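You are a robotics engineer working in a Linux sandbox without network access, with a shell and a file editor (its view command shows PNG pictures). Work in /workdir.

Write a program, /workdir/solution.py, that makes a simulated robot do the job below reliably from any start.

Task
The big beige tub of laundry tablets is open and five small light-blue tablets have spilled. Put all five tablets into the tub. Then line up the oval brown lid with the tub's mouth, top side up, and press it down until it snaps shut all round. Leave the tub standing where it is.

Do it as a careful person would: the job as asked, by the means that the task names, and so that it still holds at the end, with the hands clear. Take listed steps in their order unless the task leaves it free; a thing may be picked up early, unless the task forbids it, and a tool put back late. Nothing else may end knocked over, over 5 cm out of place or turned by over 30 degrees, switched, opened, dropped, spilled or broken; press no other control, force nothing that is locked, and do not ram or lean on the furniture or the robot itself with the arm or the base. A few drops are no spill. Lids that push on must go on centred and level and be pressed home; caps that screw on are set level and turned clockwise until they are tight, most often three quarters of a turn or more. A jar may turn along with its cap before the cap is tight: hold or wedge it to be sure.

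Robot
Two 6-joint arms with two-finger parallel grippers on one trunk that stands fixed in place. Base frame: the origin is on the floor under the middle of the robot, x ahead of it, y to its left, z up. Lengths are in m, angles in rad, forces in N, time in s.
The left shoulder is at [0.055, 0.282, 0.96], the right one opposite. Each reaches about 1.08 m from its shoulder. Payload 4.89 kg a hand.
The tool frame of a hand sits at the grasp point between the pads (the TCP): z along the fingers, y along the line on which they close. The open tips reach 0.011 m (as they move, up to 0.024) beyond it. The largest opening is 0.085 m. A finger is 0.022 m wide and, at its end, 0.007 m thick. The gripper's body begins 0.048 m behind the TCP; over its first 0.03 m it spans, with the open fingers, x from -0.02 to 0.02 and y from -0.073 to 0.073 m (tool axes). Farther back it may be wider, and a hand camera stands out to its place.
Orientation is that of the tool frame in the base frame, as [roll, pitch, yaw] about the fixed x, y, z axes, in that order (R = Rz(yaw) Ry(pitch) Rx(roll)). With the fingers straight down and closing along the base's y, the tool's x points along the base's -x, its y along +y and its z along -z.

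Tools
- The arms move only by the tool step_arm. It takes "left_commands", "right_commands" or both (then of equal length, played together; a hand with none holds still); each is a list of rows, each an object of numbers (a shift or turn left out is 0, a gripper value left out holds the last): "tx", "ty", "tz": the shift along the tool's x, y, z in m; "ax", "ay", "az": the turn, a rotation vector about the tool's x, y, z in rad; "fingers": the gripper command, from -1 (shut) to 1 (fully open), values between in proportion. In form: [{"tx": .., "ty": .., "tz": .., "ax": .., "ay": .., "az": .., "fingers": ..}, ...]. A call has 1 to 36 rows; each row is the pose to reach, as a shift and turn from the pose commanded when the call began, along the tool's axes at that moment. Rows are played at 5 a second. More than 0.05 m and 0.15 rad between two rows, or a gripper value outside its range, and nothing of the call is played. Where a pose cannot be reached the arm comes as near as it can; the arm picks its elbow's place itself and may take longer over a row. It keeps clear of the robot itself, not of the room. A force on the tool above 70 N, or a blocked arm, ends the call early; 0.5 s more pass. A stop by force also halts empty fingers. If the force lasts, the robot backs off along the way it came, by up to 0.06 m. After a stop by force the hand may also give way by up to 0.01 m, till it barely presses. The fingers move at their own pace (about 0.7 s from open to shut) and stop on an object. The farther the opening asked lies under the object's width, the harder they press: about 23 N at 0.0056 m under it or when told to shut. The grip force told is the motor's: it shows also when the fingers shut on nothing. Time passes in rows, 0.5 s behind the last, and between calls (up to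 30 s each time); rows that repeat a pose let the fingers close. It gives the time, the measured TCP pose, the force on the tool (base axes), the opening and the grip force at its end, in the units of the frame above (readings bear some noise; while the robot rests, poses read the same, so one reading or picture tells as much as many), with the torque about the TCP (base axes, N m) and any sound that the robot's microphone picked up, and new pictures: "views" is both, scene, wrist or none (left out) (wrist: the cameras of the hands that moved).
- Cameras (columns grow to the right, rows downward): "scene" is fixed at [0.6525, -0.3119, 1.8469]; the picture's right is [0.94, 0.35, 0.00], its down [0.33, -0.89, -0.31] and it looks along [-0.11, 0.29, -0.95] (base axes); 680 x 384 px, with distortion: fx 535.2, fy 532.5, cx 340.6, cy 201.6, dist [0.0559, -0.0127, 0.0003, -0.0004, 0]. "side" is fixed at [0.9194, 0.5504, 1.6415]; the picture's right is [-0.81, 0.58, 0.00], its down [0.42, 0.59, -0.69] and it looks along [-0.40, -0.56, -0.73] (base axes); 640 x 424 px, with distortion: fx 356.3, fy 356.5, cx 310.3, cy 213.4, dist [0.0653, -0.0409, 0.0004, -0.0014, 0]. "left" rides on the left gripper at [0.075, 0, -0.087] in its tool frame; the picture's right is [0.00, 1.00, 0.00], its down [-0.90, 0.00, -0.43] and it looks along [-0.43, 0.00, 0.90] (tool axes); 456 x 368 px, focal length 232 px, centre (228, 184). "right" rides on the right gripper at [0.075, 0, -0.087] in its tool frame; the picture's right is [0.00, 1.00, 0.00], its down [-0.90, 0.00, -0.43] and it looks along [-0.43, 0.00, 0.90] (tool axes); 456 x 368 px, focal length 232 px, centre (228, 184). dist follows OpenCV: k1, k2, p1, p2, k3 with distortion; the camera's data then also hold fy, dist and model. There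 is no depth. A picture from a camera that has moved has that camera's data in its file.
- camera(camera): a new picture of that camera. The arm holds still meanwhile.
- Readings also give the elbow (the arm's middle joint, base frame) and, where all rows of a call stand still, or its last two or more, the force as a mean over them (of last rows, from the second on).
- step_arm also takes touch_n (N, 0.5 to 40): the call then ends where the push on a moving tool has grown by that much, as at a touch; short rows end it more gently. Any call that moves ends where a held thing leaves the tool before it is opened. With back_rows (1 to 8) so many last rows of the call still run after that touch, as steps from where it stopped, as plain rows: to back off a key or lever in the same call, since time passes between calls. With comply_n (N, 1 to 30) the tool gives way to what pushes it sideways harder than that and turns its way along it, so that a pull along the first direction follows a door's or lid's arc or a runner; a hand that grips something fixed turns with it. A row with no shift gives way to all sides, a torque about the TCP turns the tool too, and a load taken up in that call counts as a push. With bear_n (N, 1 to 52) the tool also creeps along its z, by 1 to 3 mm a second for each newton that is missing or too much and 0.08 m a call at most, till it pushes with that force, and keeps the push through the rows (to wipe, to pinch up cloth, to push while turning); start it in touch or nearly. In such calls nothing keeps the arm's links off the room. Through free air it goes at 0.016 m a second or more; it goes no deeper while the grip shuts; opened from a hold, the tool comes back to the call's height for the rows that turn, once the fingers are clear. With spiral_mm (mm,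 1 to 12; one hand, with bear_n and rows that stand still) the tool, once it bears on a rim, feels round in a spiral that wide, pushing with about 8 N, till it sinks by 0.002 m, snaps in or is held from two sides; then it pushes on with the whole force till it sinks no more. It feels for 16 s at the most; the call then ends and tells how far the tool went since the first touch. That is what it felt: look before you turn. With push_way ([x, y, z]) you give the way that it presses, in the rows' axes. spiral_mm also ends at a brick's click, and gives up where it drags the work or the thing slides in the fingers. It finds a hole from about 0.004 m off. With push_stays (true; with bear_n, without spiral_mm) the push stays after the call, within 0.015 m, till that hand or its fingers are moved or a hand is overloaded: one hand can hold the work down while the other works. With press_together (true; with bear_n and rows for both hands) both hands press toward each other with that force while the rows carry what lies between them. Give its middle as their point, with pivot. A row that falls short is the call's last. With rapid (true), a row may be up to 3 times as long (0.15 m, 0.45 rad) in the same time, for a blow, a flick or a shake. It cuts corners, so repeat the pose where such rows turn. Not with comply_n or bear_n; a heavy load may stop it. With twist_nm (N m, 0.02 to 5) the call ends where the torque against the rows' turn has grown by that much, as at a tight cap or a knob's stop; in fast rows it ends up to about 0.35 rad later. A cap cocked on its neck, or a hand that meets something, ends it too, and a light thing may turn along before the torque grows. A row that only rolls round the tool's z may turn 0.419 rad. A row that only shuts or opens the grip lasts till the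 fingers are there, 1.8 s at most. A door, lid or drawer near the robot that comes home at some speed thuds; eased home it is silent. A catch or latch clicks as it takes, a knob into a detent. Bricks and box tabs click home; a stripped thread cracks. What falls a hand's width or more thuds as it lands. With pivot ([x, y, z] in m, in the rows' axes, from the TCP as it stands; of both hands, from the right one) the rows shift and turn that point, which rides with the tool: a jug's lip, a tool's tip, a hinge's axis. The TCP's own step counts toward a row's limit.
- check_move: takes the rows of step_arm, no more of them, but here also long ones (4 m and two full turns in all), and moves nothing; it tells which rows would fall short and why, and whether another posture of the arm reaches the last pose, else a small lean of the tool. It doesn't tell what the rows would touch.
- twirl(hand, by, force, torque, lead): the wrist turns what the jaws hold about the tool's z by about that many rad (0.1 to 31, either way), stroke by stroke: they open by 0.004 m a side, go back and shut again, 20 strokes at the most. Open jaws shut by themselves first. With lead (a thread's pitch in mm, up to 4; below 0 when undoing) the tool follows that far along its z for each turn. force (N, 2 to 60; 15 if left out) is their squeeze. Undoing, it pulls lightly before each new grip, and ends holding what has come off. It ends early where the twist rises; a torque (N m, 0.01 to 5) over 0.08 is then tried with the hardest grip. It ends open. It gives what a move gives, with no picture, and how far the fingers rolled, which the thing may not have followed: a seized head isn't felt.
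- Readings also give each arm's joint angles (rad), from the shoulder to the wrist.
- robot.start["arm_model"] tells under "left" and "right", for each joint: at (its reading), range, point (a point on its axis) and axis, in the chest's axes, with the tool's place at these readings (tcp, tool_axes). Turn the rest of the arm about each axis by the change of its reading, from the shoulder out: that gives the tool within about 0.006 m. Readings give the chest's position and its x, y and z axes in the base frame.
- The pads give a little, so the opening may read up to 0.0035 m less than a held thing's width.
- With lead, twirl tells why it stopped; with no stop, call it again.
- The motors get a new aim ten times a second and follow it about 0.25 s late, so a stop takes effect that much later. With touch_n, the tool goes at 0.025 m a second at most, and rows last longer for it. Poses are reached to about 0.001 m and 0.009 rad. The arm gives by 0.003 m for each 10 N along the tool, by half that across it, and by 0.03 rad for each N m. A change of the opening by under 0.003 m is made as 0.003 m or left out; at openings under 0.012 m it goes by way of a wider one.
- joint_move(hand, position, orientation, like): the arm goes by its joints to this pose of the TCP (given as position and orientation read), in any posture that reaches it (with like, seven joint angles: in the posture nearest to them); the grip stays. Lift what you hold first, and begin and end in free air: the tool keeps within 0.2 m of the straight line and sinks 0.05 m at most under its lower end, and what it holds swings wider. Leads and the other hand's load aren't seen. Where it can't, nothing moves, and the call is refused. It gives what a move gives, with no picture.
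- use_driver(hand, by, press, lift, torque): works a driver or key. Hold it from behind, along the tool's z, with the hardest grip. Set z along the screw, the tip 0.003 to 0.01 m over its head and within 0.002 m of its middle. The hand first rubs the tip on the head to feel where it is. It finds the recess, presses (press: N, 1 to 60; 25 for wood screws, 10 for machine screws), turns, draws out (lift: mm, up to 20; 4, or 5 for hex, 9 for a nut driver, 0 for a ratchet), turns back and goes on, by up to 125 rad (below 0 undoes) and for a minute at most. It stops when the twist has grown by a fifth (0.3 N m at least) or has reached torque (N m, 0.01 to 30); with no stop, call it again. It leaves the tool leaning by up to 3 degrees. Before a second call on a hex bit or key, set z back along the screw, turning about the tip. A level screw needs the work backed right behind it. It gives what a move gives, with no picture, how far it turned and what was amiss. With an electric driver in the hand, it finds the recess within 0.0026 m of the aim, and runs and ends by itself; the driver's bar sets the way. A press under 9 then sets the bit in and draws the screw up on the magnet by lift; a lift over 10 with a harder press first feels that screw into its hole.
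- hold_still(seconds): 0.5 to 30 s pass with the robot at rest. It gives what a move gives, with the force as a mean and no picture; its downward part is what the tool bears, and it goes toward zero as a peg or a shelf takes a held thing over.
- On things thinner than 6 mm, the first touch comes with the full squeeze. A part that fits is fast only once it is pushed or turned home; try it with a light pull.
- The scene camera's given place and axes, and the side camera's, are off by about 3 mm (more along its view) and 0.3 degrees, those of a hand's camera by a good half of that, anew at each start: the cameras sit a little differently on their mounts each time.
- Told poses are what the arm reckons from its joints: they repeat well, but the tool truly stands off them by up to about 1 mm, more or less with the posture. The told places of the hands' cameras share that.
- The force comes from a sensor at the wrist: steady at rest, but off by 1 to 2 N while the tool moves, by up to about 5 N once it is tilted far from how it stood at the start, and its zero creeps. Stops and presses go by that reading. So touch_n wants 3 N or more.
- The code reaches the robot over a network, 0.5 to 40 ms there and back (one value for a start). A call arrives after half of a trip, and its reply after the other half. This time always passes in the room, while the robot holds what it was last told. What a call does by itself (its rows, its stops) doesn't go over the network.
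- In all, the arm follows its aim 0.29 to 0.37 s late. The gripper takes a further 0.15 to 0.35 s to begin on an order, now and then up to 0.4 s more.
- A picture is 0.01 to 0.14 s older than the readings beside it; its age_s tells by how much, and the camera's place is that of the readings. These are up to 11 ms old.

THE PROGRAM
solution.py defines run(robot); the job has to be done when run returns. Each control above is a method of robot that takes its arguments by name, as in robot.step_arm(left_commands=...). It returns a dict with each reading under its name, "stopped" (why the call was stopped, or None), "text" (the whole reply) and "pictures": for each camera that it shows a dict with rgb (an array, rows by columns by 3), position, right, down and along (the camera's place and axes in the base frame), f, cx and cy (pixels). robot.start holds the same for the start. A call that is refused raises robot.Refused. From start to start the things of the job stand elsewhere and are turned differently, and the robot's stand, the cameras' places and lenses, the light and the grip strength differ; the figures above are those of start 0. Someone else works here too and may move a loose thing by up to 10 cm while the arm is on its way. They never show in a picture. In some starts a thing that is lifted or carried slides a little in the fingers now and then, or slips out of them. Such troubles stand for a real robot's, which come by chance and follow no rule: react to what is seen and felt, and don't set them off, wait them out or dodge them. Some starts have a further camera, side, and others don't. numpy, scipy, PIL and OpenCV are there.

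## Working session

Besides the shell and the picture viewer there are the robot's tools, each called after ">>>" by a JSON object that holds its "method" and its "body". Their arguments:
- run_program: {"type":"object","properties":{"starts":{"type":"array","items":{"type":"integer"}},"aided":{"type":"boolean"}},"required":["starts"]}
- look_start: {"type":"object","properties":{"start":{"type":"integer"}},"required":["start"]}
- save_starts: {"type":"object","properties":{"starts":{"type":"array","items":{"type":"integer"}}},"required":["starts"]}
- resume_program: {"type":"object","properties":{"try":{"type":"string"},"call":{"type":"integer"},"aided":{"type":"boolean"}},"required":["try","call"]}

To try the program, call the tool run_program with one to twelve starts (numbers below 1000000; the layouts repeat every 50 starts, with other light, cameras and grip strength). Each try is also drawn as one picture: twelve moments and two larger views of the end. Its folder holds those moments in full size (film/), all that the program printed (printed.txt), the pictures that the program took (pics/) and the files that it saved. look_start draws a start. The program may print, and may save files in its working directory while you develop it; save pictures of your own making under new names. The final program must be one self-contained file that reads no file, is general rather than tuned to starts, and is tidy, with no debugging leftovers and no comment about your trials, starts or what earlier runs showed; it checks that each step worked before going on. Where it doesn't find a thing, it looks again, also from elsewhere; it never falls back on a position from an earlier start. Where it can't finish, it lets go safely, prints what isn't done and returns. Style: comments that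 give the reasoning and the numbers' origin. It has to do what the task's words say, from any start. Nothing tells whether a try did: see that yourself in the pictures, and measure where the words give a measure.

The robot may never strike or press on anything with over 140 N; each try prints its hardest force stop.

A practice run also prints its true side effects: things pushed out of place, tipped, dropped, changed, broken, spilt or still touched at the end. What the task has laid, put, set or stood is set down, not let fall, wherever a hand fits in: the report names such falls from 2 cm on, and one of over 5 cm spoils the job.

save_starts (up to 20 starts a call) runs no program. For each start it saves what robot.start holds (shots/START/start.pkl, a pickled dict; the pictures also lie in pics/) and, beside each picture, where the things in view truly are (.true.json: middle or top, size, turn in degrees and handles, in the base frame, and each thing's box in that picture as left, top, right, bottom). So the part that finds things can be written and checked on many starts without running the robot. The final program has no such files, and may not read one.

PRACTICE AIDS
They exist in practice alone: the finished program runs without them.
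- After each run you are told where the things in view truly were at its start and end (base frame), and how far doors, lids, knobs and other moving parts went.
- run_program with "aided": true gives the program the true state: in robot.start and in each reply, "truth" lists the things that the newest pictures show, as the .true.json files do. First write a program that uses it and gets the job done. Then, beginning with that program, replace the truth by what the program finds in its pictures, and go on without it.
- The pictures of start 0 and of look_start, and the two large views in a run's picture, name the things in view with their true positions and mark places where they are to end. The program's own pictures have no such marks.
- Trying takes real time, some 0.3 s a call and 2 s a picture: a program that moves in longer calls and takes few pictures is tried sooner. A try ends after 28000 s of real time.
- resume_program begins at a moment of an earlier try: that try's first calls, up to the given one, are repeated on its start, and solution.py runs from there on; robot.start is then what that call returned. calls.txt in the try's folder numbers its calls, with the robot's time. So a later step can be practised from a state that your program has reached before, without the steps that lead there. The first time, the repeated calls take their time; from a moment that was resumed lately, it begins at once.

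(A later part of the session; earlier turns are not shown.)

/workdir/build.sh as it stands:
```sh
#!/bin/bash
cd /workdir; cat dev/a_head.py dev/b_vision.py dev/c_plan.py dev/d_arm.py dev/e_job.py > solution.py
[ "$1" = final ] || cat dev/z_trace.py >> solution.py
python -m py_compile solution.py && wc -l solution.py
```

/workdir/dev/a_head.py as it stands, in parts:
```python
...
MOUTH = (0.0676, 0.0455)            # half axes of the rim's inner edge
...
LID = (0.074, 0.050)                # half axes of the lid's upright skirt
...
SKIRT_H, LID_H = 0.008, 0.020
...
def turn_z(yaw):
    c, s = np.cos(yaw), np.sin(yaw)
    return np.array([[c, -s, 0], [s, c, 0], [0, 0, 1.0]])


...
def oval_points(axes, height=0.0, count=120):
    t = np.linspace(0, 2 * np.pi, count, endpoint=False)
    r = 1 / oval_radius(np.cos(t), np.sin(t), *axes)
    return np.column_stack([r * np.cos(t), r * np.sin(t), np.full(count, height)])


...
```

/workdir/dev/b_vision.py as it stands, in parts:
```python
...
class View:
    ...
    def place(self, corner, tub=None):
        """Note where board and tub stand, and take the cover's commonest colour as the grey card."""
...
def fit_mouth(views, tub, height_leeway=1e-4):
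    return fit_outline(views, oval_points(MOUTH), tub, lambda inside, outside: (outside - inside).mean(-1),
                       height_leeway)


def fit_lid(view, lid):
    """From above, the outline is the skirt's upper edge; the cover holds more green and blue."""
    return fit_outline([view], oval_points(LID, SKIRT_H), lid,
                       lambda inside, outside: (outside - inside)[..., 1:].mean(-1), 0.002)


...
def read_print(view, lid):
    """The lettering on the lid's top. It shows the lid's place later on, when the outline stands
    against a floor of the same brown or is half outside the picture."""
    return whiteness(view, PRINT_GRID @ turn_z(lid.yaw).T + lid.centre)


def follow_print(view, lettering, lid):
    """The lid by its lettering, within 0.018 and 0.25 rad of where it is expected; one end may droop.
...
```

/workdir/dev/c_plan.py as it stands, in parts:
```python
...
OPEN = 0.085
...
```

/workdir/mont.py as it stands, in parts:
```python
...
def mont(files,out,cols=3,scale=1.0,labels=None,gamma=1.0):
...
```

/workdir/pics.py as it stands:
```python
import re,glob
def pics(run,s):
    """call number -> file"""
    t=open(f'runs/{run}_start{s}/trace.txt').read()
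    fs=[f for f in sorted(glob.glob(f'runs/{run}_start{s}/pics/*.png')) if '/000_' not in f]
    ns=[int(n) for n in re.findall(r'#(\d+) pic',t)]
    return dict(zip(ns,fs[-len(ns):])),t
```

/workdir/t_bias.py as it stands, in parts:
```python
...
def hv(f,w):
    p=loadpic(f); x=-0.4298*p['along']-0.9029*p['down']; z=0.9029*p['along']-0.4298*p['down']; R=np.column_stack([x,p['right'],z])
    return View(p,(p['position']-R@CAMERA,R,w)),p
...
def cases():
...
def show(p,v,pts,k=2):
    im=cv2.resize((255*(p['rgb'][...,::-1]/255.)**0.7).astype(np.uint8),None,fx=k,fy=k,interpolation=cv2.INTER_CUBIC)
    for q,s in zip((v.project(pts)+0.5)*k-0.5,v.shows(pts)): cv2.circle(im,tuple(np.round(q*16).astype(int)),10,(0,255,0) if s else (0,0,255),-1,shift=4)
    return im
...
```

```bash
cd /workdir && cat > t_ov.py <<'E'
from t_bias import *
import sys
ims=[];ls=[]
for c in cases():
    if c.s not in (100,103): continue
    v,p=hv(c.f_lid,OPEN); v.place(c.corner)
    ims.append(show(p,v,oval_points(LID,SKIRT_H)@turn_z(c.lid.yaw).T+c.lid.centre,3)[100:900,200:1200]); ls.append(f'{c.s} lid')
    v,p=hv(c.f_mouth,OPEN); v.place(c.corner)
    ims.append(show(p,v,oval_points(MOUTH)@turn_z(c.mouth.yaw).T+c.mouth.centre,3)[100:900,200:1200]); ls.append(f'{c.s} mouth')
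mont(ims,'m.png',cols=2,labels=ls,scale=0.8)
E
python t_ov.py; cat mont.py
```

```text
import cv2,numpy as np,sys
def mont(files,out,cols=3,scale=1.0,labels=None,gamma=1.0):
    ims=[]
    for i,f in enumerate(files):
        im=cv2.imread(f) if isinstance(f,str) else f
        if gamma!=1: im=(255*(im/255.)**gamma).astype(np.uint8)
        im=cv2.resize(im,None,fx=scale,fy=scale,interpolation=cv2.INTER_CUBIC if scale>1 else cv2.INTER_AREA)
        if labels: cv2.putText(im,str(labels[i]),(4,16),0,0.55,(0,255,255),1)
        ims.append(im)
    h=max(i.shape[0] for i in ims);w=max(i.shape[1] for i in ims)
    rows=(len(ims)+cols-1)//cols
    M=np.zeros((rows*h,cols*w,3),np.uint8)
    for i,im in enumerate(ims): M[i//cols*h:i//cols*h+im.shape[0],i%cols*w:i%cols*w+im.shape[1]]=im
    cv2.imwrite(out,M)
```

View /workdir/m.png

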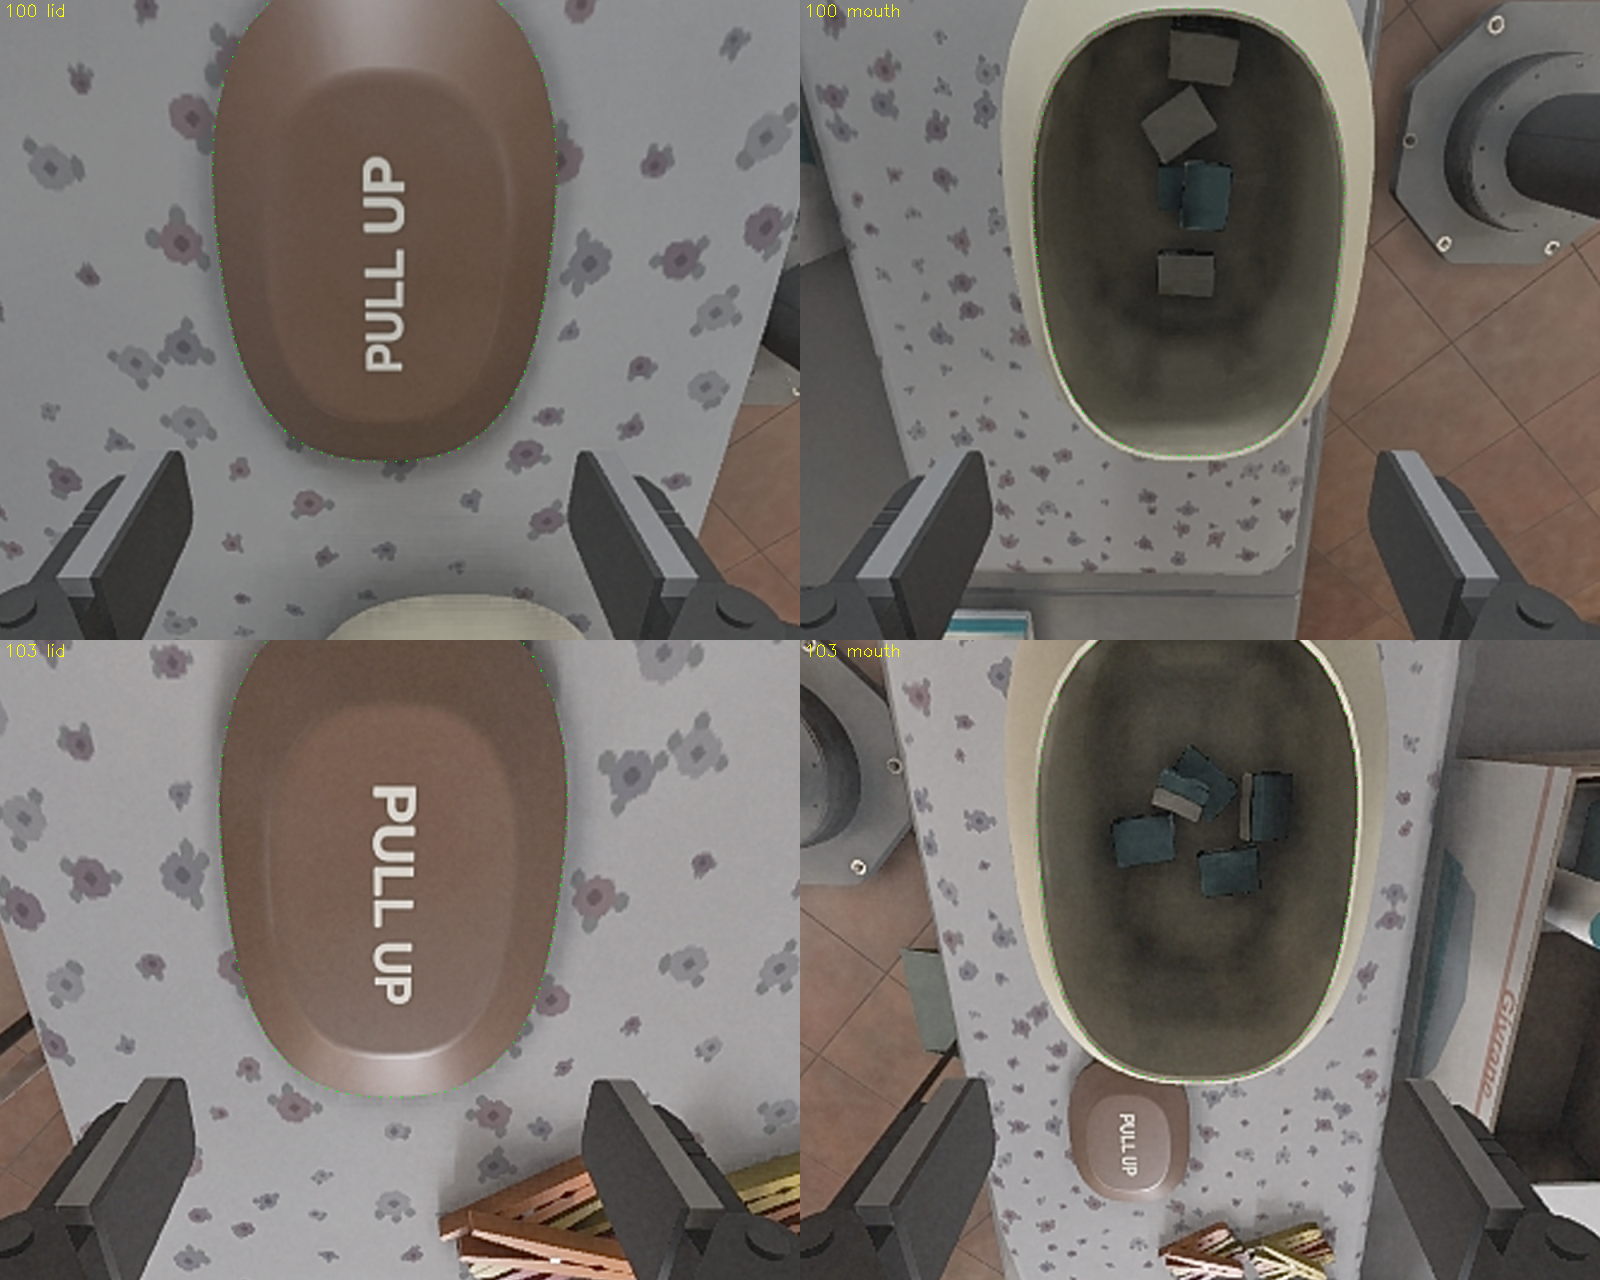

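```bash
cd /workdir && python t_bias.py | tail -22; grep -n -E "measure_mouth|fit_mouth|fit_lid|follow_print|press_lid|lay_lid|heard|lift_and" runs/028_start100/trace.txt | tail -50 | cut -c1-170
```

```text
027 97 room [0.5 0.3 0. ] hand [0.6 0.2] yaw 14 pick 90 w 0.0819 fit 0.85 0.7662 0.85 0.9794 1
027 98 room [-0.2  0.2  0.3] hand [-0.3  0.1] yaw -17 pick -90 w 0.0821 fit 0.82 0.7659 0.75 0.9789 1
027 99 room [0.5 0.3 0.1] hand [-0.3 -0.5] yaw 155 pick 90 w 0.0828 fit 0.84 0.7636 0.81 0.977 1
028 100 room [0.1 1.5 0.2] hand [ 1.5 -0.1] yaw 91 pick 90 w 0.08 fit 0.86 0.7649 0.96 0.9778 3
028 103 room [-0.1  0.5  0.2] hand [-0.5 -0.1] yaw -91 pick -90 w 0.0844 fit 0.85 0.7667 0.97 0.9797 1
028 109 room [-0.4 -0.3  0.7] hand [-0.3  0.4] yaw 90 pick 90 w 0.0848 fit 0.83 0.7666 0.97 0.9793 1
028 111 room [0.3 0.1 1.2] hand [-0.3 -0. ] yaw -163 pick 90 w 0.0828 fit 0.85 0.763 0.86 0.9836 2
028 131 room [0.6 0.8 1.2] hand [-0.8  0.6] yaw -88 pick -90 w 0.0819 fit 0.82 0.764 0.99 0.9766 1
028 137 room [-0.1  0.9  0.2] hand [ 0.8 -0.4] yaw 123 pick 90 w 0.0824 fit 0.84 0.7656 0.88 0.9788 1
028 208 room [0.6 0.8 2.2] hand [-0.7 -0.7] yaw -169 pick 90 w 0.0836 fit 0.84 0.7691 0.78 0.9786 2
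028 212 room [-0.4 -0.3  1.1] hand [0.5 0.1] yaw -154 pick 90 w 0.0833 fit 0.88 0.7678 0.91 0.9797 3
028 235 room [-0.2  0.6  0.6] hand [0.6 0.2] yaw 90 pick 90 w 0.0848 fit 0.82 0.7717 0.97 0.9849 1
028 314 room [0.5 0.7 1.1] hand [ 0.7 -0.5] yaw 90 pick 90 w 0.0821 fit 0.84 0.7662 0.96 0.9787 1
028 421 room [0.5 0.2 0.4] hand [-0.5 -0.2] yaw 178 pick 90 w 0.0831 fit 0.88 0.764 0.8 0.9772 1
028 529 room [ 0.2  0.6 -0.2] hand [0.2 0.6] yaw -2 pick -90 w 0.0815 fit 0.86 0.7665 0.75 0.98 1
[ 2.000e-01  4.400e-01 -2.000e-01 -5.000e-02  8.327e+01 -6.000e-02] [0.41 0.41 0.58 0.44 1.17 1.  ]
[[ 1.    0.08 -0.07 -0.35 -0.13  0.25]
 [ 0.08  1.    0.    0.12 -0.33 -0.11]
 [-0.07  0.    1.   -0.2  -0.21  0.49]
 [-0.35  0.12 -0.2   1.   -0.09 -0.55]
 [-0.13 -0.33 -0.21 -0.09  1.   -0.05]
 [ 0.25 -0.11  0.49 -0.55 -0.05  1.  ]]
9:    fit_mouth O([0.6213, -0.0227, 0.9781] y90.8 s0.89 t0.0) 0.0s
10:    fit_mouth O([0.6213, -0.0227, 0.9781] y90.8 s0.88 t0.0) 0.0s
45:    fit_mouth O([0.6213, -0.0226, 0.9781] y90.8 s0.88 t0.0) 0.0s
46:    fit_mouth O([0.6214, -0.0227, 0.9781] y90.8 s0.88 t0.0) 0.0s
61:    fit_mouth O([0.6213, -0.0233, 0.9782] y91.1 s0.76 t0.0) 0.0s
63:  #29 t58 l n2 [0.6213, -0.0235, 0.9285] [1.5, -0.2, -0.2] F [0.3, 0.5, 0.7] w 0.04 0.1  heard: thud
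78:    fit_mouth O([0.6216, -0.0236, 0.9783] y91.5 s0.79 t0.0) 0.0s
80:  #40 t86 l n2 [0.6214, -0.024, 0.9277] [1.5, -0.1, -0.4] F [0.2, 0.0, 1.1] w 0.04 0.0  heard: thud
95:    fit_mouth O([0.6217, -0.0236, 0.9785] y91.7 s0.79 t0.0) 0.0s
97:  #51 t113 l n2 [0.6221, -0.0234, 0.9286] [1.8, 0.4, -0.3] F [0.3, -0.7, 0.7] w 0.04 0.1  heard: thud
112:    fit_mouth O([0.6218, -0.0235, 0.9786] y91.5 s0.74 t0.0) 0.0s
114:  #62 t144 l n2 [0.6224, -0.0232, 0.9282] [1.6, -0.1, 0.0] F [0.4, 0.0, 0.8] w 0.0499 0.0  heard: thud
128:    fit_mouth O([0.6216, -0.0236, 0.9787] y91.8 s0.75 t0.0) 0.0s
130:  #72 t174 l n2 [0.6214, -0.0234, 0.9291] [1.8, 0.1, 0.0] F [0.7, 0.6, 1.0] w 0.04 0.0  heard: thud
145:    fit_mouth O([0.6218, -0.0231, 0.978] y90.7 s0.88 t0.0) 0.0s
146:    fit_mouth O([0.6218, -0.0231, 0.9781] y90.7 s0.88 t0.0) 0.0s
152:> measure_mouth right
156:    fit_mouth O([0.6216, -0.0227, 0.9784] y91.0 s0.96 t0.0) 0.0s
157:    fit_mouth O([0.6216, -0.0226, 0.9779] y90.8 s0.97 t0.0) 0.0s
163:    fit_lid O([0.6515, -0.2469, 0.7649] y90.0 s0.86 t0.0) 0.0s
176:> lay_lid
180:    follow_print O([0.6244, -0.0215, 1.001] y90.0 s0.96 t0.3) 0.2s
184:    follow_print O([0.6216, -0.023, 0.9842] y91.0 s0.96 t0.6) 0.2s
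195:    follow_print O([0.6209, -0.0234, 0.9765] y90.4 s1.00 t0.4) 0.2s
196:> press_lid
220:> lift_and_lay
235:> lay_lid
239:    follow_print O([0.6523, -0.2458, 0.7875] y90.0 s0.96 t0.7) 0.2s
243:    follow_print O([0.6515, -0.2471, 0.7709] y90.0 s0.96 t0.7) 0.2s
251:> measure_mouth right
255:    fit_mouth O([0.6216, -0.0189, 0.9779] y90.9 s0.96 t0.0) 0.0s
256:    fit_mouth O([0.6215, -0.0188, 0.9778] y90.9 s0.96 t0.0) 0.0s
262:    follow_print O([0.6521, -0.2471, 0.7647] y90.4 s1.00 t0.3) 0.2s
273:> lay_lid
277:    follow_print O([0.6223, -0.0168, 0.9998] y90.4 s0.97 t0.5) 0.2s
281:    follow_print O([0.6215, -0.0188, 0.9843] y90.5 s0.97 t0.5) 0.2s
291:    follow_print O([0.6216, -0.0173, 0.978] y91.0 s1.00 t0.5) 0.2s
292:> press_lid
302:  #165 t310 r n2 [0.6228, -0.0186, 1.0223] [90.9, 0.4, 0.0] F [-4.1, -1.7, 25.2] w 0.0 24.5  heard: snap
307:> press_lid
317:> press_lid
332:    follow_print O([0.6226, -0.0172, 0.9768] y90.9 s1.00 t0.5) 0.2s
```

```bash
cd /workdir && cat > t_pr.py <<'E'
from t_bias import *
import pickle
C=list(cases())
ref=None;R=[]
for c in C:
    v,p=hv(c.f_lid,OPEN); v.place(c.corner)
    lid=fit_lid(v,c.rough)
    if ref is None: ref=read_print(v,lid)
    # print pose by the reference lettering
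    f=follow_print(v,ref,lid)
    vo,_=hv(c.f_on,OPEN); vo.place(c.corner)
    on=follow_print(vo,read_print(v,lid),c.on); on2=follow_print(vo,ref,c.on)
    vm,_=hv(c.f_mouth,OPEN); vm.place(c.corner)
    m=fit_mouth([vm],c.mouth,0.002)
    o=-vo.hand[1][:,0]; yaw=np.arctan2(o[1],o[0]); o2=-v.hand[1][:,0]; y2=np.arctan2(o2[1],o2[0])
    a=(f.centre-lid.centre)*1000; d=(on.centre-m.centre)*1000; d2=(on2.centre-m.centre)*1000
    R.append([*a,*(a@turn_z(y2))[:2],*d,*(d@turn_z(yaw))[:2],*d2,*(d2@turn_z(yaw))[:2],yaw,y2])
    print(c.run,c.s,'print-lid',a.round(1),round(f.score,2),'on-m',d.round(1),'on2-m',d2.round(1),round(on2.score,2),round(np.degrees(yaw)),round(np.degrees(y2)))
R=np.array(R); np.set_printoptions(suppress=True,linewidth=200); print(R.mean(0).round(2)); print(R.std(0).round(2)); np.save('R.npy',R)
E
python t_pr.py
```

```text
020 0 print-lid [0. 0. 0.] 1.0 on-m [0.1 1.3 1.5] on2-m [0.1 1.3 1.5] 0.99 -89 -90
020 11 print-lid [0.1 0.6 1. ] 0.98 on-m [-0.1  0.2  1.3] on2-m [-0.1  0.3  1.4] 0.98 -163 -90
020 12 print-lid [-0.1  1.   1.6] 0.97 on-m [0.7 0.7 0.3] on2-m [0.2 0.6 1.4] 0.98 25 -90
020 23 print-lid [-0.  -0.1  0.9] 0.97 on-m [0.5 0.8 0.5] on2-m [0.7 0.4 2. ] 0.97 117 90
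020 3 print-lid [-0.   0.3  0.7] 0.99 on-m [0.9 0.8 1.1] on2-m [0.8 0.9 1.5] 0.99 -91 -90
020 31 print-lid [-0.   0.8  1.1] 0.98 on-m [0.6 1.1 1.4] on2-m [0.5 1.6 2.1] 0.99 -88 -90
020 37 print-lid [0.2 0.7 1.1] 0.99 on-m [0.  0.3 0.2] on2-m [-0.2  0.8  0.9] 0.99 -58 -90
020 43 print-lid [0.1 0.3 0.1] 0.99 on-m [-0.2  0.1  0.9] on2-m [-0.4  0.4  0.7] 0.99 132 90
021 10 print-lid [0.  1.7 3. ] 0.94 on-m [-0.1  0.  -0. ] on2-m [-1.6  0.2  2.7] 0.94 -5 -90
021 13 print-lid [0.1 0.8 2. ] 0.95 on-m [-0.1  0.9  0.2] on2-m [-0.2  1.8  2.2] 0.96 -76 -90
021 14 print-lid [0.2 0.9 1.9] 0.93 on-m [0.4 0.5 1.4] on2-m [0.6 1.5 3.3] 0.95 -90 -90
021 15 print-lid [0.  1.2 2.3] 0.96 on-m [0.2 0.2 0.2] on2-m [-0.9  0.1  2.3] 0.97 6 -90
021 16 print-lid [0.  0.5 1.1] 0.99 on-m [-0.3  0.6  0.9] on2-m [-0.5  1.   1.8] 0.99 -64 -90
021 32 print-lid [0.1 0.8 2.1] 0.94 on-m [0.6 0.3 1. ] on2-m [1.1 0.3 2.7] 0.95 -179 -96
021 34 print-lid [0.2 0.2 0.5] 0.99 on-m [-0.6  0.3  0.3] on2-m [-0.8  0.5  0.6] 0.99 0 -90
021 35 print-lid [-0.   0.4  1. ] 0.99 on-m [0.3 0.8 0.5] on2-m [0.3 0.9 0.9] 0.99 -90 -90
021 4 print-lid [-0.   0.2  0.4] 0.99 on-m [-0.6 -0.  -0.1] on2-m [-0.5  0.   0.1] 0.99 157 -90
021 5 print-lid [0.1 0.6 1.3] 0.98 on-m [0.3 0.6 0.5] on2-m [0.9 0.5 1.7] 0.98 -176 -90
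021 6 print-lid [-0.   0.2  0.5] 0.99 on-m [0.3 0.3 0.5] on2-m [0.5 0.2 0.9] 0.99 157 -90
021 7 print-lid [-0.   0.5  1.2] 0.99 on-m [0.4 0.7 0.7] on2-m [0.4 0.9 1.5] 0.99 -105 -90
025 52 print-lid [-0.  -0.6  1.9] 0.94 on-m [0.7 0.6 1.1] on2-m [0.7 0.  2.9] 0.95 91 90
025 55 print-lid [ 0.1 -0.2  1. ] 0.97 on-m [0.5 0.8 0.7] on2-m [0.5 0.9 1.6] 0.98 -175 90
025 56 print-lid [ 0.  -0.5  1.5] 0.96 on-m [0.6 0.  0.6] on2-m [0.7 0.1 1.4] 0.97 158 84
025 58 print-lid [ 0.2 -0.2  0.9] 0.97 on-m [-0.4  0.1 -0.2] on2-m [0.9 0.2 1.4] 0.99 -168 90
025 59 print-lid [ 0.2 -0.1  0.7] 0.98 on-m [0.  0.9 0.3] on2-m [0.2 0.6 1.1] 0.98 90 90
025 67 print-lid [-0.  -0.2  0.9] 0.97 on-m [0.3 0.7 0.5] on2-m [0.3 0.7 1.2] 0.98 170 90
025 68 print-lid [ 0.2 -0.7  1.8] 0.94 on-m [1.  0.6 1.6] on2-m [1.2 0.7 2.7] 0.95 177 90
025 69 print-lid [0.2 0.6 1. ] 0.99 on-m [-0.4  0.3  0.3] on2-m [-1.1  0.4  1.3] 0.99 13 -90
025 70 print-lid [0.1 1.  1.7] 0.97 on-m [-0.   0.1  0.8] on2-m [0.1 1.3 2.7] 0.97 -88 -84
025 71 print-lid [ 0.2 -0.6  2. ] 0.93 on-m [0.6 0.2 1.1] on2-m [1.  0.4 2.6] 0.94 177 90
026 74 print-lid [-0.   0.8  1.5] 0.98 on-m [0.5 0.7 1.2] on2-m [0.4 1.3 2.3] 0.99 -90 -90
026 75 print-lid [ 0.2 -0.2  0.8] 0.97 on-m [-0.5  0.   0.5] on2-m [-0.1 -0.2  1.4] 0.98 115 90
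026 76 print-lid [0.1 0.1 0.5] 0.99 on-m [ 0.3 -0.2  0.5] on2-m [ 0.5 -0.1  0.9] 0.99 75 90
026 77 print-lid [0.1 0.7 0.8] 0.99 on-m [-0.1  0.4 -0.1] on2-m [-0.5  0.8  0.5] 0.99 -28 -90
026 78 print-lid [-0.   0.4  0.7] 0.99 on-m [0.1 1.  1.1] on2-m [0.1 1.4 1.8] 0.99 -96 -90
026 79 print-lid [0.2 0.7 1.8] 0.94 on-m [-0.1  0.6  0.6] on2-m [-1.4  0.9  3.1] 0.95 -2 -90
026 80 print-lid [ 0.1 -0.8  2.2] 0.93 on-m [0.1 0.4 1.1] on2-m [0.3 0.4 2.4] 0.94 175 90
026 83 print-lid [-0.   1.4  2.5] 0.95 on-m [0.1 0.6 0.5] on2-m [-0.7  1.4  2.4] 0.97 -45 -90
026 86 print-lid [0.  0.4 0.7] 0.99 on-m [-0.2 -0.1  0.3] on2-m [-0.3  0.1  0.6] 0.99 -52 -90
026 88 print-lid [0.1 0.7 1.5] 0.96 on-m [0.1 0.6 0.5] on2-m [0.2 1.6 2.4] 0.97 -90 -96
026 89 print-lid [ 0.1 -0.   0.7] 0.98 on-m [0.6 0.7 0.3] on2-m [0.2 0.8 0.3] 0.99 170 84
026 90 print-lid [-0.  -0.2  0.9] 0.98 on-m [-0.2  0.3  0.5] on2-m [-0.1  0.   1.6] 0.98 106 90
027 51 print-lid [-0.   0.9  1.8] 0.96 on-m [0.3 0.1 1.1] on2-m [0.8 0.9 2.9] 0.97 -124 -90
027 62 print-lid [ 0.1 -0.   0.9] 0.97 on-m [0.5 0.4 1.1] on2-m [1.9 1.  3.1] 0.96 -154 90
027 72 print-lid [ 0.  -0.3  0.8] 0.98 on-m [0.4 1.  0. ] on2-m [0.2 0.6 1.2] 0.98 66 90
027 81 print-lid [0.1 0.7 1.3] 0.98 on-m [0.4 0.7 1.1] on2-m [0.4 1.3 2.2] 0.98 -87 -90
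027 91 print-lid [0.1 0.  0.7] 0.98 on-m [0.4 0.5 1.1] on2-m [0.5 0.3 2.1] 0.98 78 90
027 92 print-lid [-0.  -0.1  1.2] 0.96 on-m [0.7 0.3 0.8] on2-m [0.7 0.1 2. ] 0.96 75 90
027 94 print-lid [ 0.  -0.4  1. ] 0.97 on-m [ 1.2 -0.9  0.5] on2-m [ 1.  -1.2  1.4] 0.98 49 90
027 95 print-lid [-0.   0.4  0.6] 0.99 on-m [-0.2  1.1  1.1] on2-m [-0.2  1.4  1.7] 0.99 -79 -90
027 96 print-lid [0.1 0.4 1.3] 0.99 on-m [-1.1  0.   0.4] on2-m [-1.4  0.1  1.3] 0.99 2 -90
027 97 print-lid [-0.   0.1  0.4] 0.98 on-m [0.6 0.3 0. ] on2-m [0.5 0.3 0.7] 0.99 14 90
027 98 print-lid [0.1 0.4 0.7] 0.99 on-m [-0.1  0.2  0.1] on2-m [-0.5  0.4  0.8] 0.99 -17 -90
027 99 print-lid [ 0.1 -0.5  1.6] 0.96 on-m [0.4 0.5 0.1] on2-m [0.9 0.2 1.7] 0.97 155 90
028 100 print-lid [ 0.1  0.3 -0. ] 0.99 on-m [0.  1.4 0.4] on2-m [0.2 1.3 0.9] 0.99 91 90
028 103 print-lid [0.  0.2 0.3] 0.99 on-m [-0.1  0.5  0.2] on2-m [-0.1  0.7  0.5] 0.99 -91 -90
028 109 print-lid [0.2 0.  0.9] 0.97 on-m [-0.4 -0.2  0.7] on2-m [-0.3 -0.4  1.8] 0.98 90 90
028 111 print-lid [ 0.1 -0.4  1.2] 0.97 on-m [0.3 0.1 1.2] on2-m [1.5 0.4 2.8] 0.96 -163 90
028 131 print-lid [-0.   1.   1.6] 0.98 on-m [0.6 0.7 1.2] on2-m [0.5 1.3 2.1] 0.98 -88 -90
028 137 print-lid [ 0.1 -0.6  1.9] 0.94 on-m [-0.1  0.9  0.2] on2-m [0.4 0.4 2.1] 0.94 123 90
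028 208 print-lid [-0.   0.3  0. ] 0.99 on-m [0.5 0.8 2.1] on2-m [0.9 0.9 2. ] 0.98 -169 90
028 212 print-lid [ 0.1 -0.1  1.2] 0.96 on-m [-0.4 -0.2  1.2] on2-m [1.3 0.5 3.5] 0.95 -154 90
028 235 print-lid [ 0.1  0.6 -0.3] 0.98 on-m [-0.2  0.7  0.5] on2-m [-0.2  1.5  0. ] 0.98 90 90
028 314 print-lid [ 0.  -0.6  1.8] 0.95 on-m [0.6 0.8 1. ] on2-m [0.6 0.2 2.6] 0.96 90 90
028 421 print-lid [ 0.1  0.4 -0.3] 0.99 on-m [0.6 0.2 0.6] on2-m [0.6 0.3 0.8] 0.99 178 90
028 529 print-lid [0.  0.4 0.6] 0.99 on-m [ 0.1  0.6 -0.1] on2-m [ 0.   0.6 -0. ] 0.99 -2 -90
[ 0.06  0.26  1.1  -0.42 -0.01  0.18  0.46  0.66 -0.17 -0.05  0.21  0.62  1.68 -0.61 -0.04 -0.01 -0.1 ]
[0.08 0.53 0.68 0.42 0.1  0.43 0.4  0.48 0.6  0.44 0.68 0.55 0.84 0.77 0.47 1.95 1.57]
```

```bash
cd /workdir && ./build.sh final && grep -n -i -E "trace\.txt|open\(|debug|truth|pickle|print\(" solution.py; awk 'length>120' solution.py | wc -l; python -m pyflakes solution.py 2>&1 | head; cp solution.py final_1.py
```

```text
1435 solution.py
342:def read_print(view, lid):
348:def follow_print(view, lettering, lid):
1272:        lid = self.lettering is not None and follow_print(view, self.lettering, rough)
1279:        if read_print(view, lid).std() < 0.1:       # the lettering gives 0.24, the plain underside 0.015
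1282:        self.lettering = self.lettering if known else read_print(view, lid)
1304:        lid = view and follow_print(view, self.lettering, expected)
1406:            print(f"Trying again: {hitch}.")
1417:            print(f"Not done for certain: only {self.in_tub} of {TABLET_COUNT} tablets are known to be in the tub.")
1419:            print("Not done: the lid is not shut.")
1430:        print(f"Stopped: {trouble}.")
0
python3.13: No module named pyflakes
```

>>> {"method": "run_program", "body": {"starts": [1017,1123,1231,1338,1444,1549,1602,1707,1813,1926,2035,2100]}}

```text
start 1017: the program ran to its end; ended at 235 s after 119 calls; force stops 0; side effects: none; picture: runs/029_start1017/film.png
truly, at the start (base frame, m): laundry tablet middle [0.81, 0.106, 0.775], turned 89.0 degrees; laundry tablet tub middle [0.704, -0.065, 0.872], turned 170.0 degrees; laundry tablet middle [0.653, 0.269, 0.775], turned -157.0 degrees; laundry tablet middle [0.654, 0.169, 0.775], turned 78.0 degrees; laundry tablet middle [0.793, 0.187, 0.775], turned 24.0 degrees; laundry tablet middle [0.574, 0.072, 0.775], turned 54.0 degrees
truly, at the end (base frame, m): laundry tablet tub middle [0.705, -0.066, 0.872], turned 169.0 degrees
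truly, parts that move: top desk drawer slides from 0 (shut) to 400 (open) mm: 0 at the start, 0 to 0 on the way, 0 at the end; contact plate of the iron dock slides from 0 (shut) to 4 (open) mm: -0 at the start, -0 to -0 on the way, -0 at the end; iron dial turns from 0 (shut) to 180 (open) degrees: 180 at the start, 180 to 180 on the way, 180 at the end; iron box flap turns from 0 (shut) to 150 (open) degrees: 11.9 at the start, 11.9 to 11.9 on the way, 11.9 at the end; iron box lid turns from 0 (shut) to 110 (open) degrees: 100 at the start, 100 to 100 on the way, 100 at the end; clothes peg jaw turns from 0 (shut) to 18 (open) degrees: -0 at the start, -0 to -0 on the way, -0 at the end; clothes peg jaw turns from 0 (shut) to 18 (open) degrees: -0 at the start, -0 to -0 on the way, -0 at the end; clothes peg jaw turns from 0 (shut) to 18 (open) degrees: -0 at the start, -0 to -0 on the way, -0 at the end

start 1123: the program ran to its end; ended at 263 s after 131 calls; force stops 0; side effects: none; picture: runs/029_start1123/film.png
truly, at the start (base frame, m): laundry tablet middle [0.661, 0.335, 0.775], turned 54.0 degrees; laundry tablet tub middle [0.8, 0.055, 0.872], turned 118.0 degrees; laundry tablet middle [0.788, 0.222, 0.775], turned -53.0 degrees; laundry tablet middle [0.843, 0.322, 0.775], turned -63.0 degrees; laundry tablet middle [0.585, 0.311, 0.775], turned 110.0 degrees; laundry tablet middle [0.603, 0.167, 0.775], turned 168.0 degrees
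truly, at the end (base frame, m): laundry tablet tub middle [0.801, 0.053, 0.872], turned 118.0 degrees
truly, parts that move: top desk drawer slides from 0 (shut) to 400 (open) mm: 0 at the start, 0 to 0 on the way, 0 at the end; contact plate of the iron dock slides from 0 (shut) to 4 (open) mm: -0 at the start, -0 to -0 on the way, -0 at the end; iron dial turns from 0 (shut) to 180 (open) degrees: 180 at the start, 180 to 180 on the way, 180 at the end; iron box lid turns from 0 (shut) to 110 (open) degrees: 100 at the start, 100 to 100 on the way, 100 at the end; iron box flap turns from 0 (shut) to 150 (open) degrees: 11.9 at the start, 11.9 to 11.9 on the way, 11.9 at the end; clothes peg jaw turns from 0 (shut) to 18 (open) degrees: -0 at the start, -0 to -0 on the way, -0 at the end; wide desk drawer slides from 0 (shut) to 400 (open) mm: 0 at the start, 0 to 0 on the way, 0 at the end; clothes peg jaw turns from 0 (shut) to 18 (open) degrees: -0 at the start, -0 to -0 on the way, -0 at the end
Trying again: the fingers missed a tablet.

start 1231: the program ran to its end; ended at 268 s after 130 calls; force stops 0; side effects: none; picture: runs/029_start1231/film.png
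truly, at the start (base frame, m): laundry tablet middle [0.874, 0.045, 0.775], turned 128.0 degrees; laundry tablet tub middle [0.75, 0.028, 0.872], turned -87.0 degrees; laundry tablet middle [0.635, 0.172, 0.775], turned -44.0 degrees; laundry tablet middle [0.771, 0.204, 0.775], turned 82.0 degrees; laundry tablet middle [0.6, 0.278, 0.775], turned 171.0 degrees; laundry tablet middle [0.681, 0.237, 0.775], turned 55.0 degrees
truly, at the end (base frame, m): laundry tablet middle [0.772, -0.025, 0.802], turned 14.0 degrees; laundry tablet tub middle [0.744, 0.028, 0.872], turned -87.0 degrees
truly, parts that move: top desk drawer slides from 0 (shut) to 400 (open) mm: 0 at the start, 0 to 0 on the way, 0 at the end; iron dial turns from 0 (shut) to 180 (open) degrees: 180 at the start, 180 to 180 on the way, 180 at the end; iron box lid turns from 0 (shut) to 110 (open) degrees: 100 at the start, 100 to 100 on the way, 100 at the end; iron box flap turns from 0 (shut) to 150 (open) degrees: 11.9 at the start, 11.9 to 11.9 on the way, 11.9 at the end; clothes peg jaw turns from 0 (shut) to 18 (open) degrees: -0 at the start, -0 to -0 on the way, -0 at the end; clothes peg jaw turns from 0 (shut) to 18 (open) degrees: -0 at the start, -0 to -0 on the way, -0 at the end; wide desk drawer slides from 0 (shut) to 400 (open) mm: 0 at the start, 0 to 0 on the way, 0 at the end; contact plate of the iron dock slides from 0 (shut) to 4 (open) mm: -0 at the start, -0 to -0 on the way, -0 at the end
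Trying again: the fingers missed a tablet.

start 1338: the program ran to its end; ended at 222 s after 111 calls; force stops 0; side effects: none; picture: runs/029_start1338/film.png
truly, at the start (base frame, m): laundry tablet middle [0.634, 0.268, 0.775], turned -2.0 degrees; laundry tablet tub middle [0.838, -0.089, 0.872], turned 90.0 degrees; laundry tablet middle [0.642, 0.205, 0.775], turned 62.0 degrees; laundry tablet middle [0.734, 0.222, 0.775], turned -165.0 degrees; laundry tablet middle [0.89, 0.161, 0.775], turned 81.0 degrees; laundry tablet middle [0.626, 0.11, 0.775], turned -164.0 degrees
truly, at the end (base frame, m): laundry tablet tub middle [0.838, -0.089, 0.872], turned 91.0 degrees; laundry tablet middle [0.848, -0.041, 0.779], turned 97.0 degrees; laundry tablet middle [0.806, -0.077, 0.779], turned 90.0 degrees; laundry tablet middle [0.862, -0.077, 0.779], turned -163.0 degrees
truly, parts that move: top desk drawer slides from 0 (shut) to 400 (open) mm: 0 at the start, 0 to 0 on the way, 0 at the end; contact plate of the iron dock slides from 0 (shut) to 4 (open) mm: -0 at the start, -0 to -0 on the way, -0 at the end; iron dial turns from 0 (shut) to 180 (open) degrees: 180 at the start, 180 to 180 on the way, 180 at the end; iron box lid turns from 0 (shut) to 110 (open) degrees: 100 at the start, 100 to 100 on the way, 100 at the end; iron box flap turns from 0 (shut) to 150 (open) degrees: 11.9 at the start, 11.9 to 11.9 on the way, 11.9 at the end; clothes peg jaw turns from 0 (shut) to 18 (open) degrees: -0 at the start, -0 to -0 on the way, -0 at the end; clothes peg jaw turns from 0 (shut) to 18 (open) degrees: -0 at the start, -0 to -0 on the way, -0 at the end; wide desk drawer slides from 0 (shut) to 400 (open) mm: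 0 at the start, 0 to 0 on the way, 0 at the end

start 1444: the program ran to its end; ended at 278 s after 142 calls; force stops 0; side effects: none; picture: runs/029_start1444/film.png
truly, at the start (base frame, m): laundry tablet middle [0.717, 0.311, 0.775], turned 166.0 degrees; laundry tablet tub middle [0.696, 0.021, 0.872], turned -131.0 degrees; laundry tablet middle [0.783, 0.256, 0.775], turned 153.0 degrees; laundry tablet middle [0.772, 0.2, 0.775], turned 3.0 degrees; laundry tablet middle [0.861, 0.171, 0.775], turned -63.0 degrees; laundry tablet middle [0.617, 0.254, 0.775], turned -178.0 degrees
truly, at the end (base frame, m): laundry tablet tub middle [0.696, 0.021, 0.872], turned -131.0 degrees
truly, parts that move: top desk drawer slides from 0 (shut) to 400 (open) mm: 0 at the start, 0 to 0 on the way, 0 at the end; contact plate of the iron dock slides from 0 (shut) to 4 (open) mm: -0 at the start, -0 to -0 on the way, -0 at the end; iron dial turns from 0 (shut) to 180 (open) degrees: 180 at the start, 180 to 180 on the way, 180 at the end; iron box flap turns from 0 (shut) to 150 (open) degrees: 11.9 at the start, 11.9 to 11.9 on the way, 11.9 at the end; iron box lid turns from 0 (shut) to 110 (open) degrees: 100 at the start, 100 to 100 on the way, 100 at the end; clothes peg jaw turns from 0 (shut) to 18 (open) degrees: -0 at the start, -0 to -0 on the way, -0 at the end; clothes peg jaw turns from 0 (shut) to 18 (open) degrees: -0 at the start, -0 to -0 on the way, -0 at the end; wide desk drawer slides from 0 (shut) to 400 (open) mm: 0 at the start, 0 to 0 on the way, 0 at the end
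Trying again: the fingers missed a tablet.
Trying again: the lid slipped out of the fingers.

start 1549: the program ran to its end; ended at 263 s after 126 calls; force stops 0; side effects: none; picture: runs/029_start1549/film.png
truly, at the start (base frame, m): laundry tablet middle [0.936, 0.25, 0.775], turned -164.0 degrees; laundry tablet tub middle [0.76, 0.009, 0.872], turned -26.0 degrees; laundry tablet middle [0.905, 0.172, 0.775], turned -93.0 degrees; laundry tablet middle [0.746, 0.293, 0.775], turned -27.0 degrees; laundry tablet middle [0.638, 0.169, 0.775], turned 99.0 degrees; laundry tablet middle [0.81, 0.237, 0.775], turned 62.0 degrees
truly, at the end (base frame, m): laundry tablet tub middle [0.76, 0.009, 0.872], turned -26.0 degrees; laundry tablet middle [0.704, 0.003, 0.784], turned -56.0 degrees
truly, parts that move: contact plate of the iron dock slides from 0 (shut) to 4 (open) mm: -0 at the start, -0 to -0 on the way, -0 at the end; iron dial turns from 0 (shut) to 180 (open) degrees: 180 at the start, 180 to 180 on the way, 180 at the end; top desk drawer slides from 0 (shut) to 400 (open) mm: 0 at the start, 0 to 0 on the way, 0 at the end; relay flag of the iron dock slides from 0 (shut) to 3 (open) mm: -0 at the start, -0 to -0 on the way, -0 at the end; iron box lid turns from 0 (shut) to 110 (open) degrees: 100 at the start, 100 to 100 on the way, 100 at the end; iron box flap turns from 0 (shut) to 150 (open) degrees: 11.9 at the start, 11.9 to 11.9 on the way, 11.9 at the end; wide desk drawer slides from 0 (shut) to 400 (open) mm: 0 at the start, 0 to 0 on the way, 0 at the end; clothes peg jaw turns from 0 (shut) to 18 (open) degrees: -0 at the start, -0 to -0 on the way, -0 at the end
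Trying again: the tablet slipped out of the fingers.

start 1602: the program ran to its end; ended at 221 s after 111 calls; force stops 0; side effects: none; picture: runs/029_start1602/film.png
truly, at the start (base frame, m): laundry tablet middle [0.837, 0.214, 0.775], turned -83.0 degrees; laundry tablet tub middle [0.695, 0.042, 0.872], turned 92.0 degrees; laundry tablet middle [0.802, 0.284, 0.775], turned 25.0 degrees; laundry tablet middle [0.582, 0.264, 0.775], turned 24.0 degrees; laundry tablet middle [0.648, 0.347, 0.775], turned 18.0 degrees; laundry tablet middle [0.558, 0.016, 0.775], turned -133.0 degrees
truly, at the end (base frame, m): laundry tablet middle [0.667, 0.1, 0.784], turned -125.0 degrees; laundry tablet tub middle [0.695, 0.041, 0.872], turned 92.0 degrees
truly, parts that move: top desk drawer slides from 0 (shut) to 400 (open) mm: 0 at the start, 0 to 0 on the way, 0 at the end; contact plate of the iron dock slides from 0 (shut) to 4 (open) mm: -0 at the start, -0 to -0 on the way, -0 at the end; iron dial turns from 0 (shut) to 180 (open) degrees: 180 at the start, 180 to 180 on the way, 180 at the end; iron box lid turns from 0 (shut) to 110 (open) degrees: 100 at the start, 100 to 100 on the way, 100 at the end; iron box flap turns from 0 (shut) to 150 (open) degrees: 11.9 at the start, 11.9 to 11.9 on the way, 11.9 at the end; clothes peg jaw turns from 0 (shut) to 18 (open) degrees: -0 at the start, -0 to -0 on the way, -0 at the end; wide desk drawer slides from 0 (shut) to 400 (open) mm: 0 at the start, 0 to 0 on the way, 0 at the end; clothes peg jaw turns from 0 (shut) to 18 (open) degrees: -0 at the start, -0 to -0 on the way, -0 at the end

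start 1707: the program ran to its end; ended at 233 s after 120 calls; force stops 0; side effects: none; picture: runs/029_start1707/film.png
truly, at the start (base frame, m): laundry tablet middle [0.656, 0.139, 0.775], turned 8.0 degrees; laundry tablet tub middle [0.773, -0.015, 0.872], turned -105.0 degrees; laundry tablet middle [0.779, 0.185, 0.775], turned -142.0 degrees; laundry tablet middle [0.706, 0.246, 0.775], turned -76.0 degrees; laundry tablet middle [0.862, 0.236, 0.775], turned 36.0 degrees; laundry tablet middle [0.594, -0.008, 0.775], turned 109.0 degrees
truly, at the end (base frame, m): laundry tablet tub middle [0.773, -0.015, 0.872], turned -105.0 degrees
truly, parts that move: top desk drawer slides from 0 (shut) to 400 (open) mm: 0 at the start, 0 to 0 on the way, 0 at the end; contact plate of the iron dock slides from 0 (shut) to 4 (open) mm: -0 at the start, -0 to -0 on the way, -0 at the end; iron dial turns from 0 (shut) to 180 (open) degrees: 180 at the start, 180 to 180 on the way, 180 at the end; iron box lid turns from 0 (shut) to 110 (open) degrees: 100 at the start, 100 to 100 on the way, 100 at the end; iron box flap turns from 0 (shut) to 150 (open) degrees: 11.9 at the start, 11.9 to 11.9 on the way, 11.9 at the end; wide desk drawer slides from 0 (shut) to 400 (open) mm: 0 at the start, 0 to 0 on the way, 0 at the end; clothes peg jaw turns from 0 (shut) to 18 (open) degrees: -0 at the start, -0 to -0 on the way, -0 at the end; clothes peg jaw turns from 0 (shut) to 18 (open) degrees: -0 at the start, -0 to -0 on the way, -0 at the end

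start 1813: the program ran to its end; ended at 224 s after 113 calls; force stops 0; side effects: none; picture: runs/029_start1813/film.png
truly, at the start (base frame, m): laundry tablet middle [0.85, 0.193, 0.775], turned 7.0 degrees; laundry tablet tub middle [0.813, -0.034, 0.872], turned -76.0 degrees; laundry tablet middle [0.79, 0.22, 0.775], turned -60.0 degrees; laundry tablet middle [0.721, 0.229, 0.775], turned -172.0 degrees; laundry tablet middle [0.636, 0.216, 0.775], turned 36.0 degrees; laundry tablet middle [0.702, 0.129, 0.775], turned -8.0 degrees
truly, at the end (base frame, m): laundry tablet tub middle [0.813, -0.034, 0.872], turned -76.0 degrees
truly, parts that move: top desk drawer slides from 0 (shut) to 400 (open) mm: 0 at the start, 0 to 0 on the way, 0 at the end; contact plate of the iron dock slides from 0 (shut) to 4 (open) mm: -0 at the start, -0 to -0 on the way, -0 at the end; iron dial turns from 0 (shut) to 180 (open) degrees: 180 at the start, 180 to 180 on the way, 180 at the end; iron box lid turns from 0 (shut) to 110 (open) degrees: 100 at the start, 100 to 100 on the way, 100 at the end; iron box flap turns from 0 (shut) to 150 (open) degrees: 11.9 at the start, 11.9 to 11.9 on the way, 11.9 at the end; clothes peg jaw turns from 0 (shut) to 18 (open) degrees: -0 at the start, -0 to -0 on the way, -0 at the end; wide desk drawer slides from 0 (shut) to 400 (open) mm: 0 at the start, 0 to 0 on the way, 0 at the end; clothes peg jaw turns from 0 (shut) to 18 (open) degrees: -0 at the start, -0 to -0 on the way, -0 at the end

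start 1926: the program ran to its end; ended at 242 s after 119 calls; force stops 0; side effects: none; picture: runs/029_start1926/film.png
truly, at the start (base frame, m): laundry tablet middle [0.774, 0.201, 0.775], turned 115.0 degrees; laundry tablet tub middle [0.692, 0.002, 0.872], turned 75.0 degrees; laundry tablet middle [0.664, 0.218, 0.775], turned -175.0 degrees; laundry tablet middle [0.829, 0.28, 0.775], turned 56.0 degrees; laundry tablet middle [0.888, 0.196, 0.775], turned 172.0 degrees; laundry tablet middle [0.83, 0.144, 0.775], turned 18.0 degrees
truly, at the end (base frame, m): laundry tablet tub middle [0.692, 0.002, 0.872], turned 75.0 degrees; laundry tablet middle [0.736, 0.044, 0.786], turned 86.0 degrees
truly, parts that move: contact plate of the iron dock slides from 0 (shut) to 4 (open) mm: -0 at the start, -0 to -0 on the way, -0 at the end; top desk drawer slides from 0 (shut) to 400 (open) mm: 0 at the start, 0 to 0 on the way, 0 at the end; iron dial turns from 0 (shut) to 180 (open) degrees: 180 at the start, 180 to 180 on the way, 180 at the end; iron box lid turns from 0 (shut) to 110 (open) degrees: 100 at the start, 100 to 100 on the way, 100 at the end; iron box flap turns from 0 (shut) to 150 (open) degrees: 11.9 at the start, 11.9 to 11.9 on the way, 11.9 at the end; wide desk drawer slides from 0 (shut) to 400 (open) mm: 0 at the start, 0 to 0 on the way, 0 at the end; clothes peg jaw turns from 0 (shut) to 18 (open) degrees: -0 at the start, -0 to -0 on the way, -0 at the end; clothes peg jaw turns from 0 (shut) to 18 (open) degrees: -0 at the start, -0 to -0 on the way, -0 at the end

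start 2035: the program ran to its end; ended at 256 s after 123 calls; force stops 0; side effects: none; picture: runs/029_start2035/film.png
truly, at the start (base frame, m): laundry tablet middle [0.839, 0.054, 0.775], turned 119.0 degrees; laundry tablet tub middle [0.7, 0.01, 0.872], turned -90.0 degrees; laundry tablet middle [0.781, 0.277, 0.775], turned 155.0 degrees; laundry tablet middle [0.548, 0.077, 0.775], turned -37.0 degrees; laundry tablet middle [0.751, 0.219, 0.775], turned 119.0 degrees; laundry tablet middle [0.569, 0.182, 0.775], turned -8.0 degrees
truly, at the end (base frame, m): laundry tablet tub middle [0.7, 0.01, 0.872], turned -90.0 degrees
truly, parts that move: contact plate of the iron dock slides from 0 (shut) to 4 (open) mm: -0 at the start, -0 to -0 on the way, -0 at the end; top desk drawer slides from 0 (shut) to 400 (open) mm: 0 at the start, 0 to 0 on the way, 0 at the end; iron dial turns from 0 (shut) to 180 (open) degrees: 180 at the start, 180 to 180 on the way, 180 at the end; iron box lid turns from 0 (shut) to 110 (open) degrees: 100 at the start, 100 to 100 on the way, 100 at the end; iron box flap turns from 0 (shut) to 150 (open) degrees: 11.9 at the start, 11.9 to 11.9 on the way, 11.9 at the end; wide desk drawer slides from 0 (shut) to 400 (open) mm: 0 at the start, 0 to 0 on the way, 0 at the end; clothes peg jaw turns from 0 (shut) to 18 (open) degrees: -0 at the start, -0 to -0 on the way, -0 at the end; clothes peg jaw turns from 0 (shut) to 18 (open) degrees: -0 at the start, -0 to -0 on the way, -0 at the end
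Trying again: the tablet slipped out of the fingers.

start 2100: the program ran to its end; ended at 255 s after 123 calls; force stops 0; side effects: none; picture: runs/029_start2100/film.png
truly, at the start (base frame, m): laundry tablet middle [0.817, 0.263, 0.775], turned -114.0 degrees; laundry tablet tub middle [0.62, -0.024, 0.872], turned 91.0 degrees; laundry tablet middle [0.695, 0.197, 0.775], turned 148.0 degrees; laundry tablet middle [0.669, 0.276, 0.775], turned 91.0 degrees; laundry tablet middle [0.834, 0.05, 0.775], turned 40.0 degrees; laundry tablet middle [0.632, 0.156, 0.775], turned 103.0 degrees
truly, at the end (base frame, m): laundry tablet tub middle [0.62, -0.024, 0.872], turned 91.0 degrees
truly, parts that move: contact plate of the iron dock slides from 0 (shut) to 4 (open) mm: -0 at the start, -0 to -0 on the way, -0 at the end; iron dial turns from 0 (shut) to 180 (open) degrees: 180 at the start, 180 to 180 on the way, 180 at the end; top desk drawer slides from 0 (shut) to 400 (open) mm: 0 at the start, 0 to 0 on the way, 0 at the end; relay flag of the iron dock slides from 0 (shut) to 3 (open) mm: -0 at the start, -0 to -0 on the way, -0 at the end; iron box flap turns from 0 (shut) to 150 (open) degrees: 11.9 at the start, 11.9 to 11.9 on the way, 11.9 at the end; clothes peg jaw turns from 0 (shut) to 18 (open) degrees: -0 at the start, -0 to -0 on the way, -0 at the end; clothes peg jaw turns from 0 (shut) to 18 (open) degrees: -0 at the start, -0 to -0 on the way, -0 at the end; wide desk drawer slides from 0 (shut) to 400 (open) mm: 0 at the start, 0 to 0 on the way, 0 at the end
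Trying again: the fingers missed a tablet.
```

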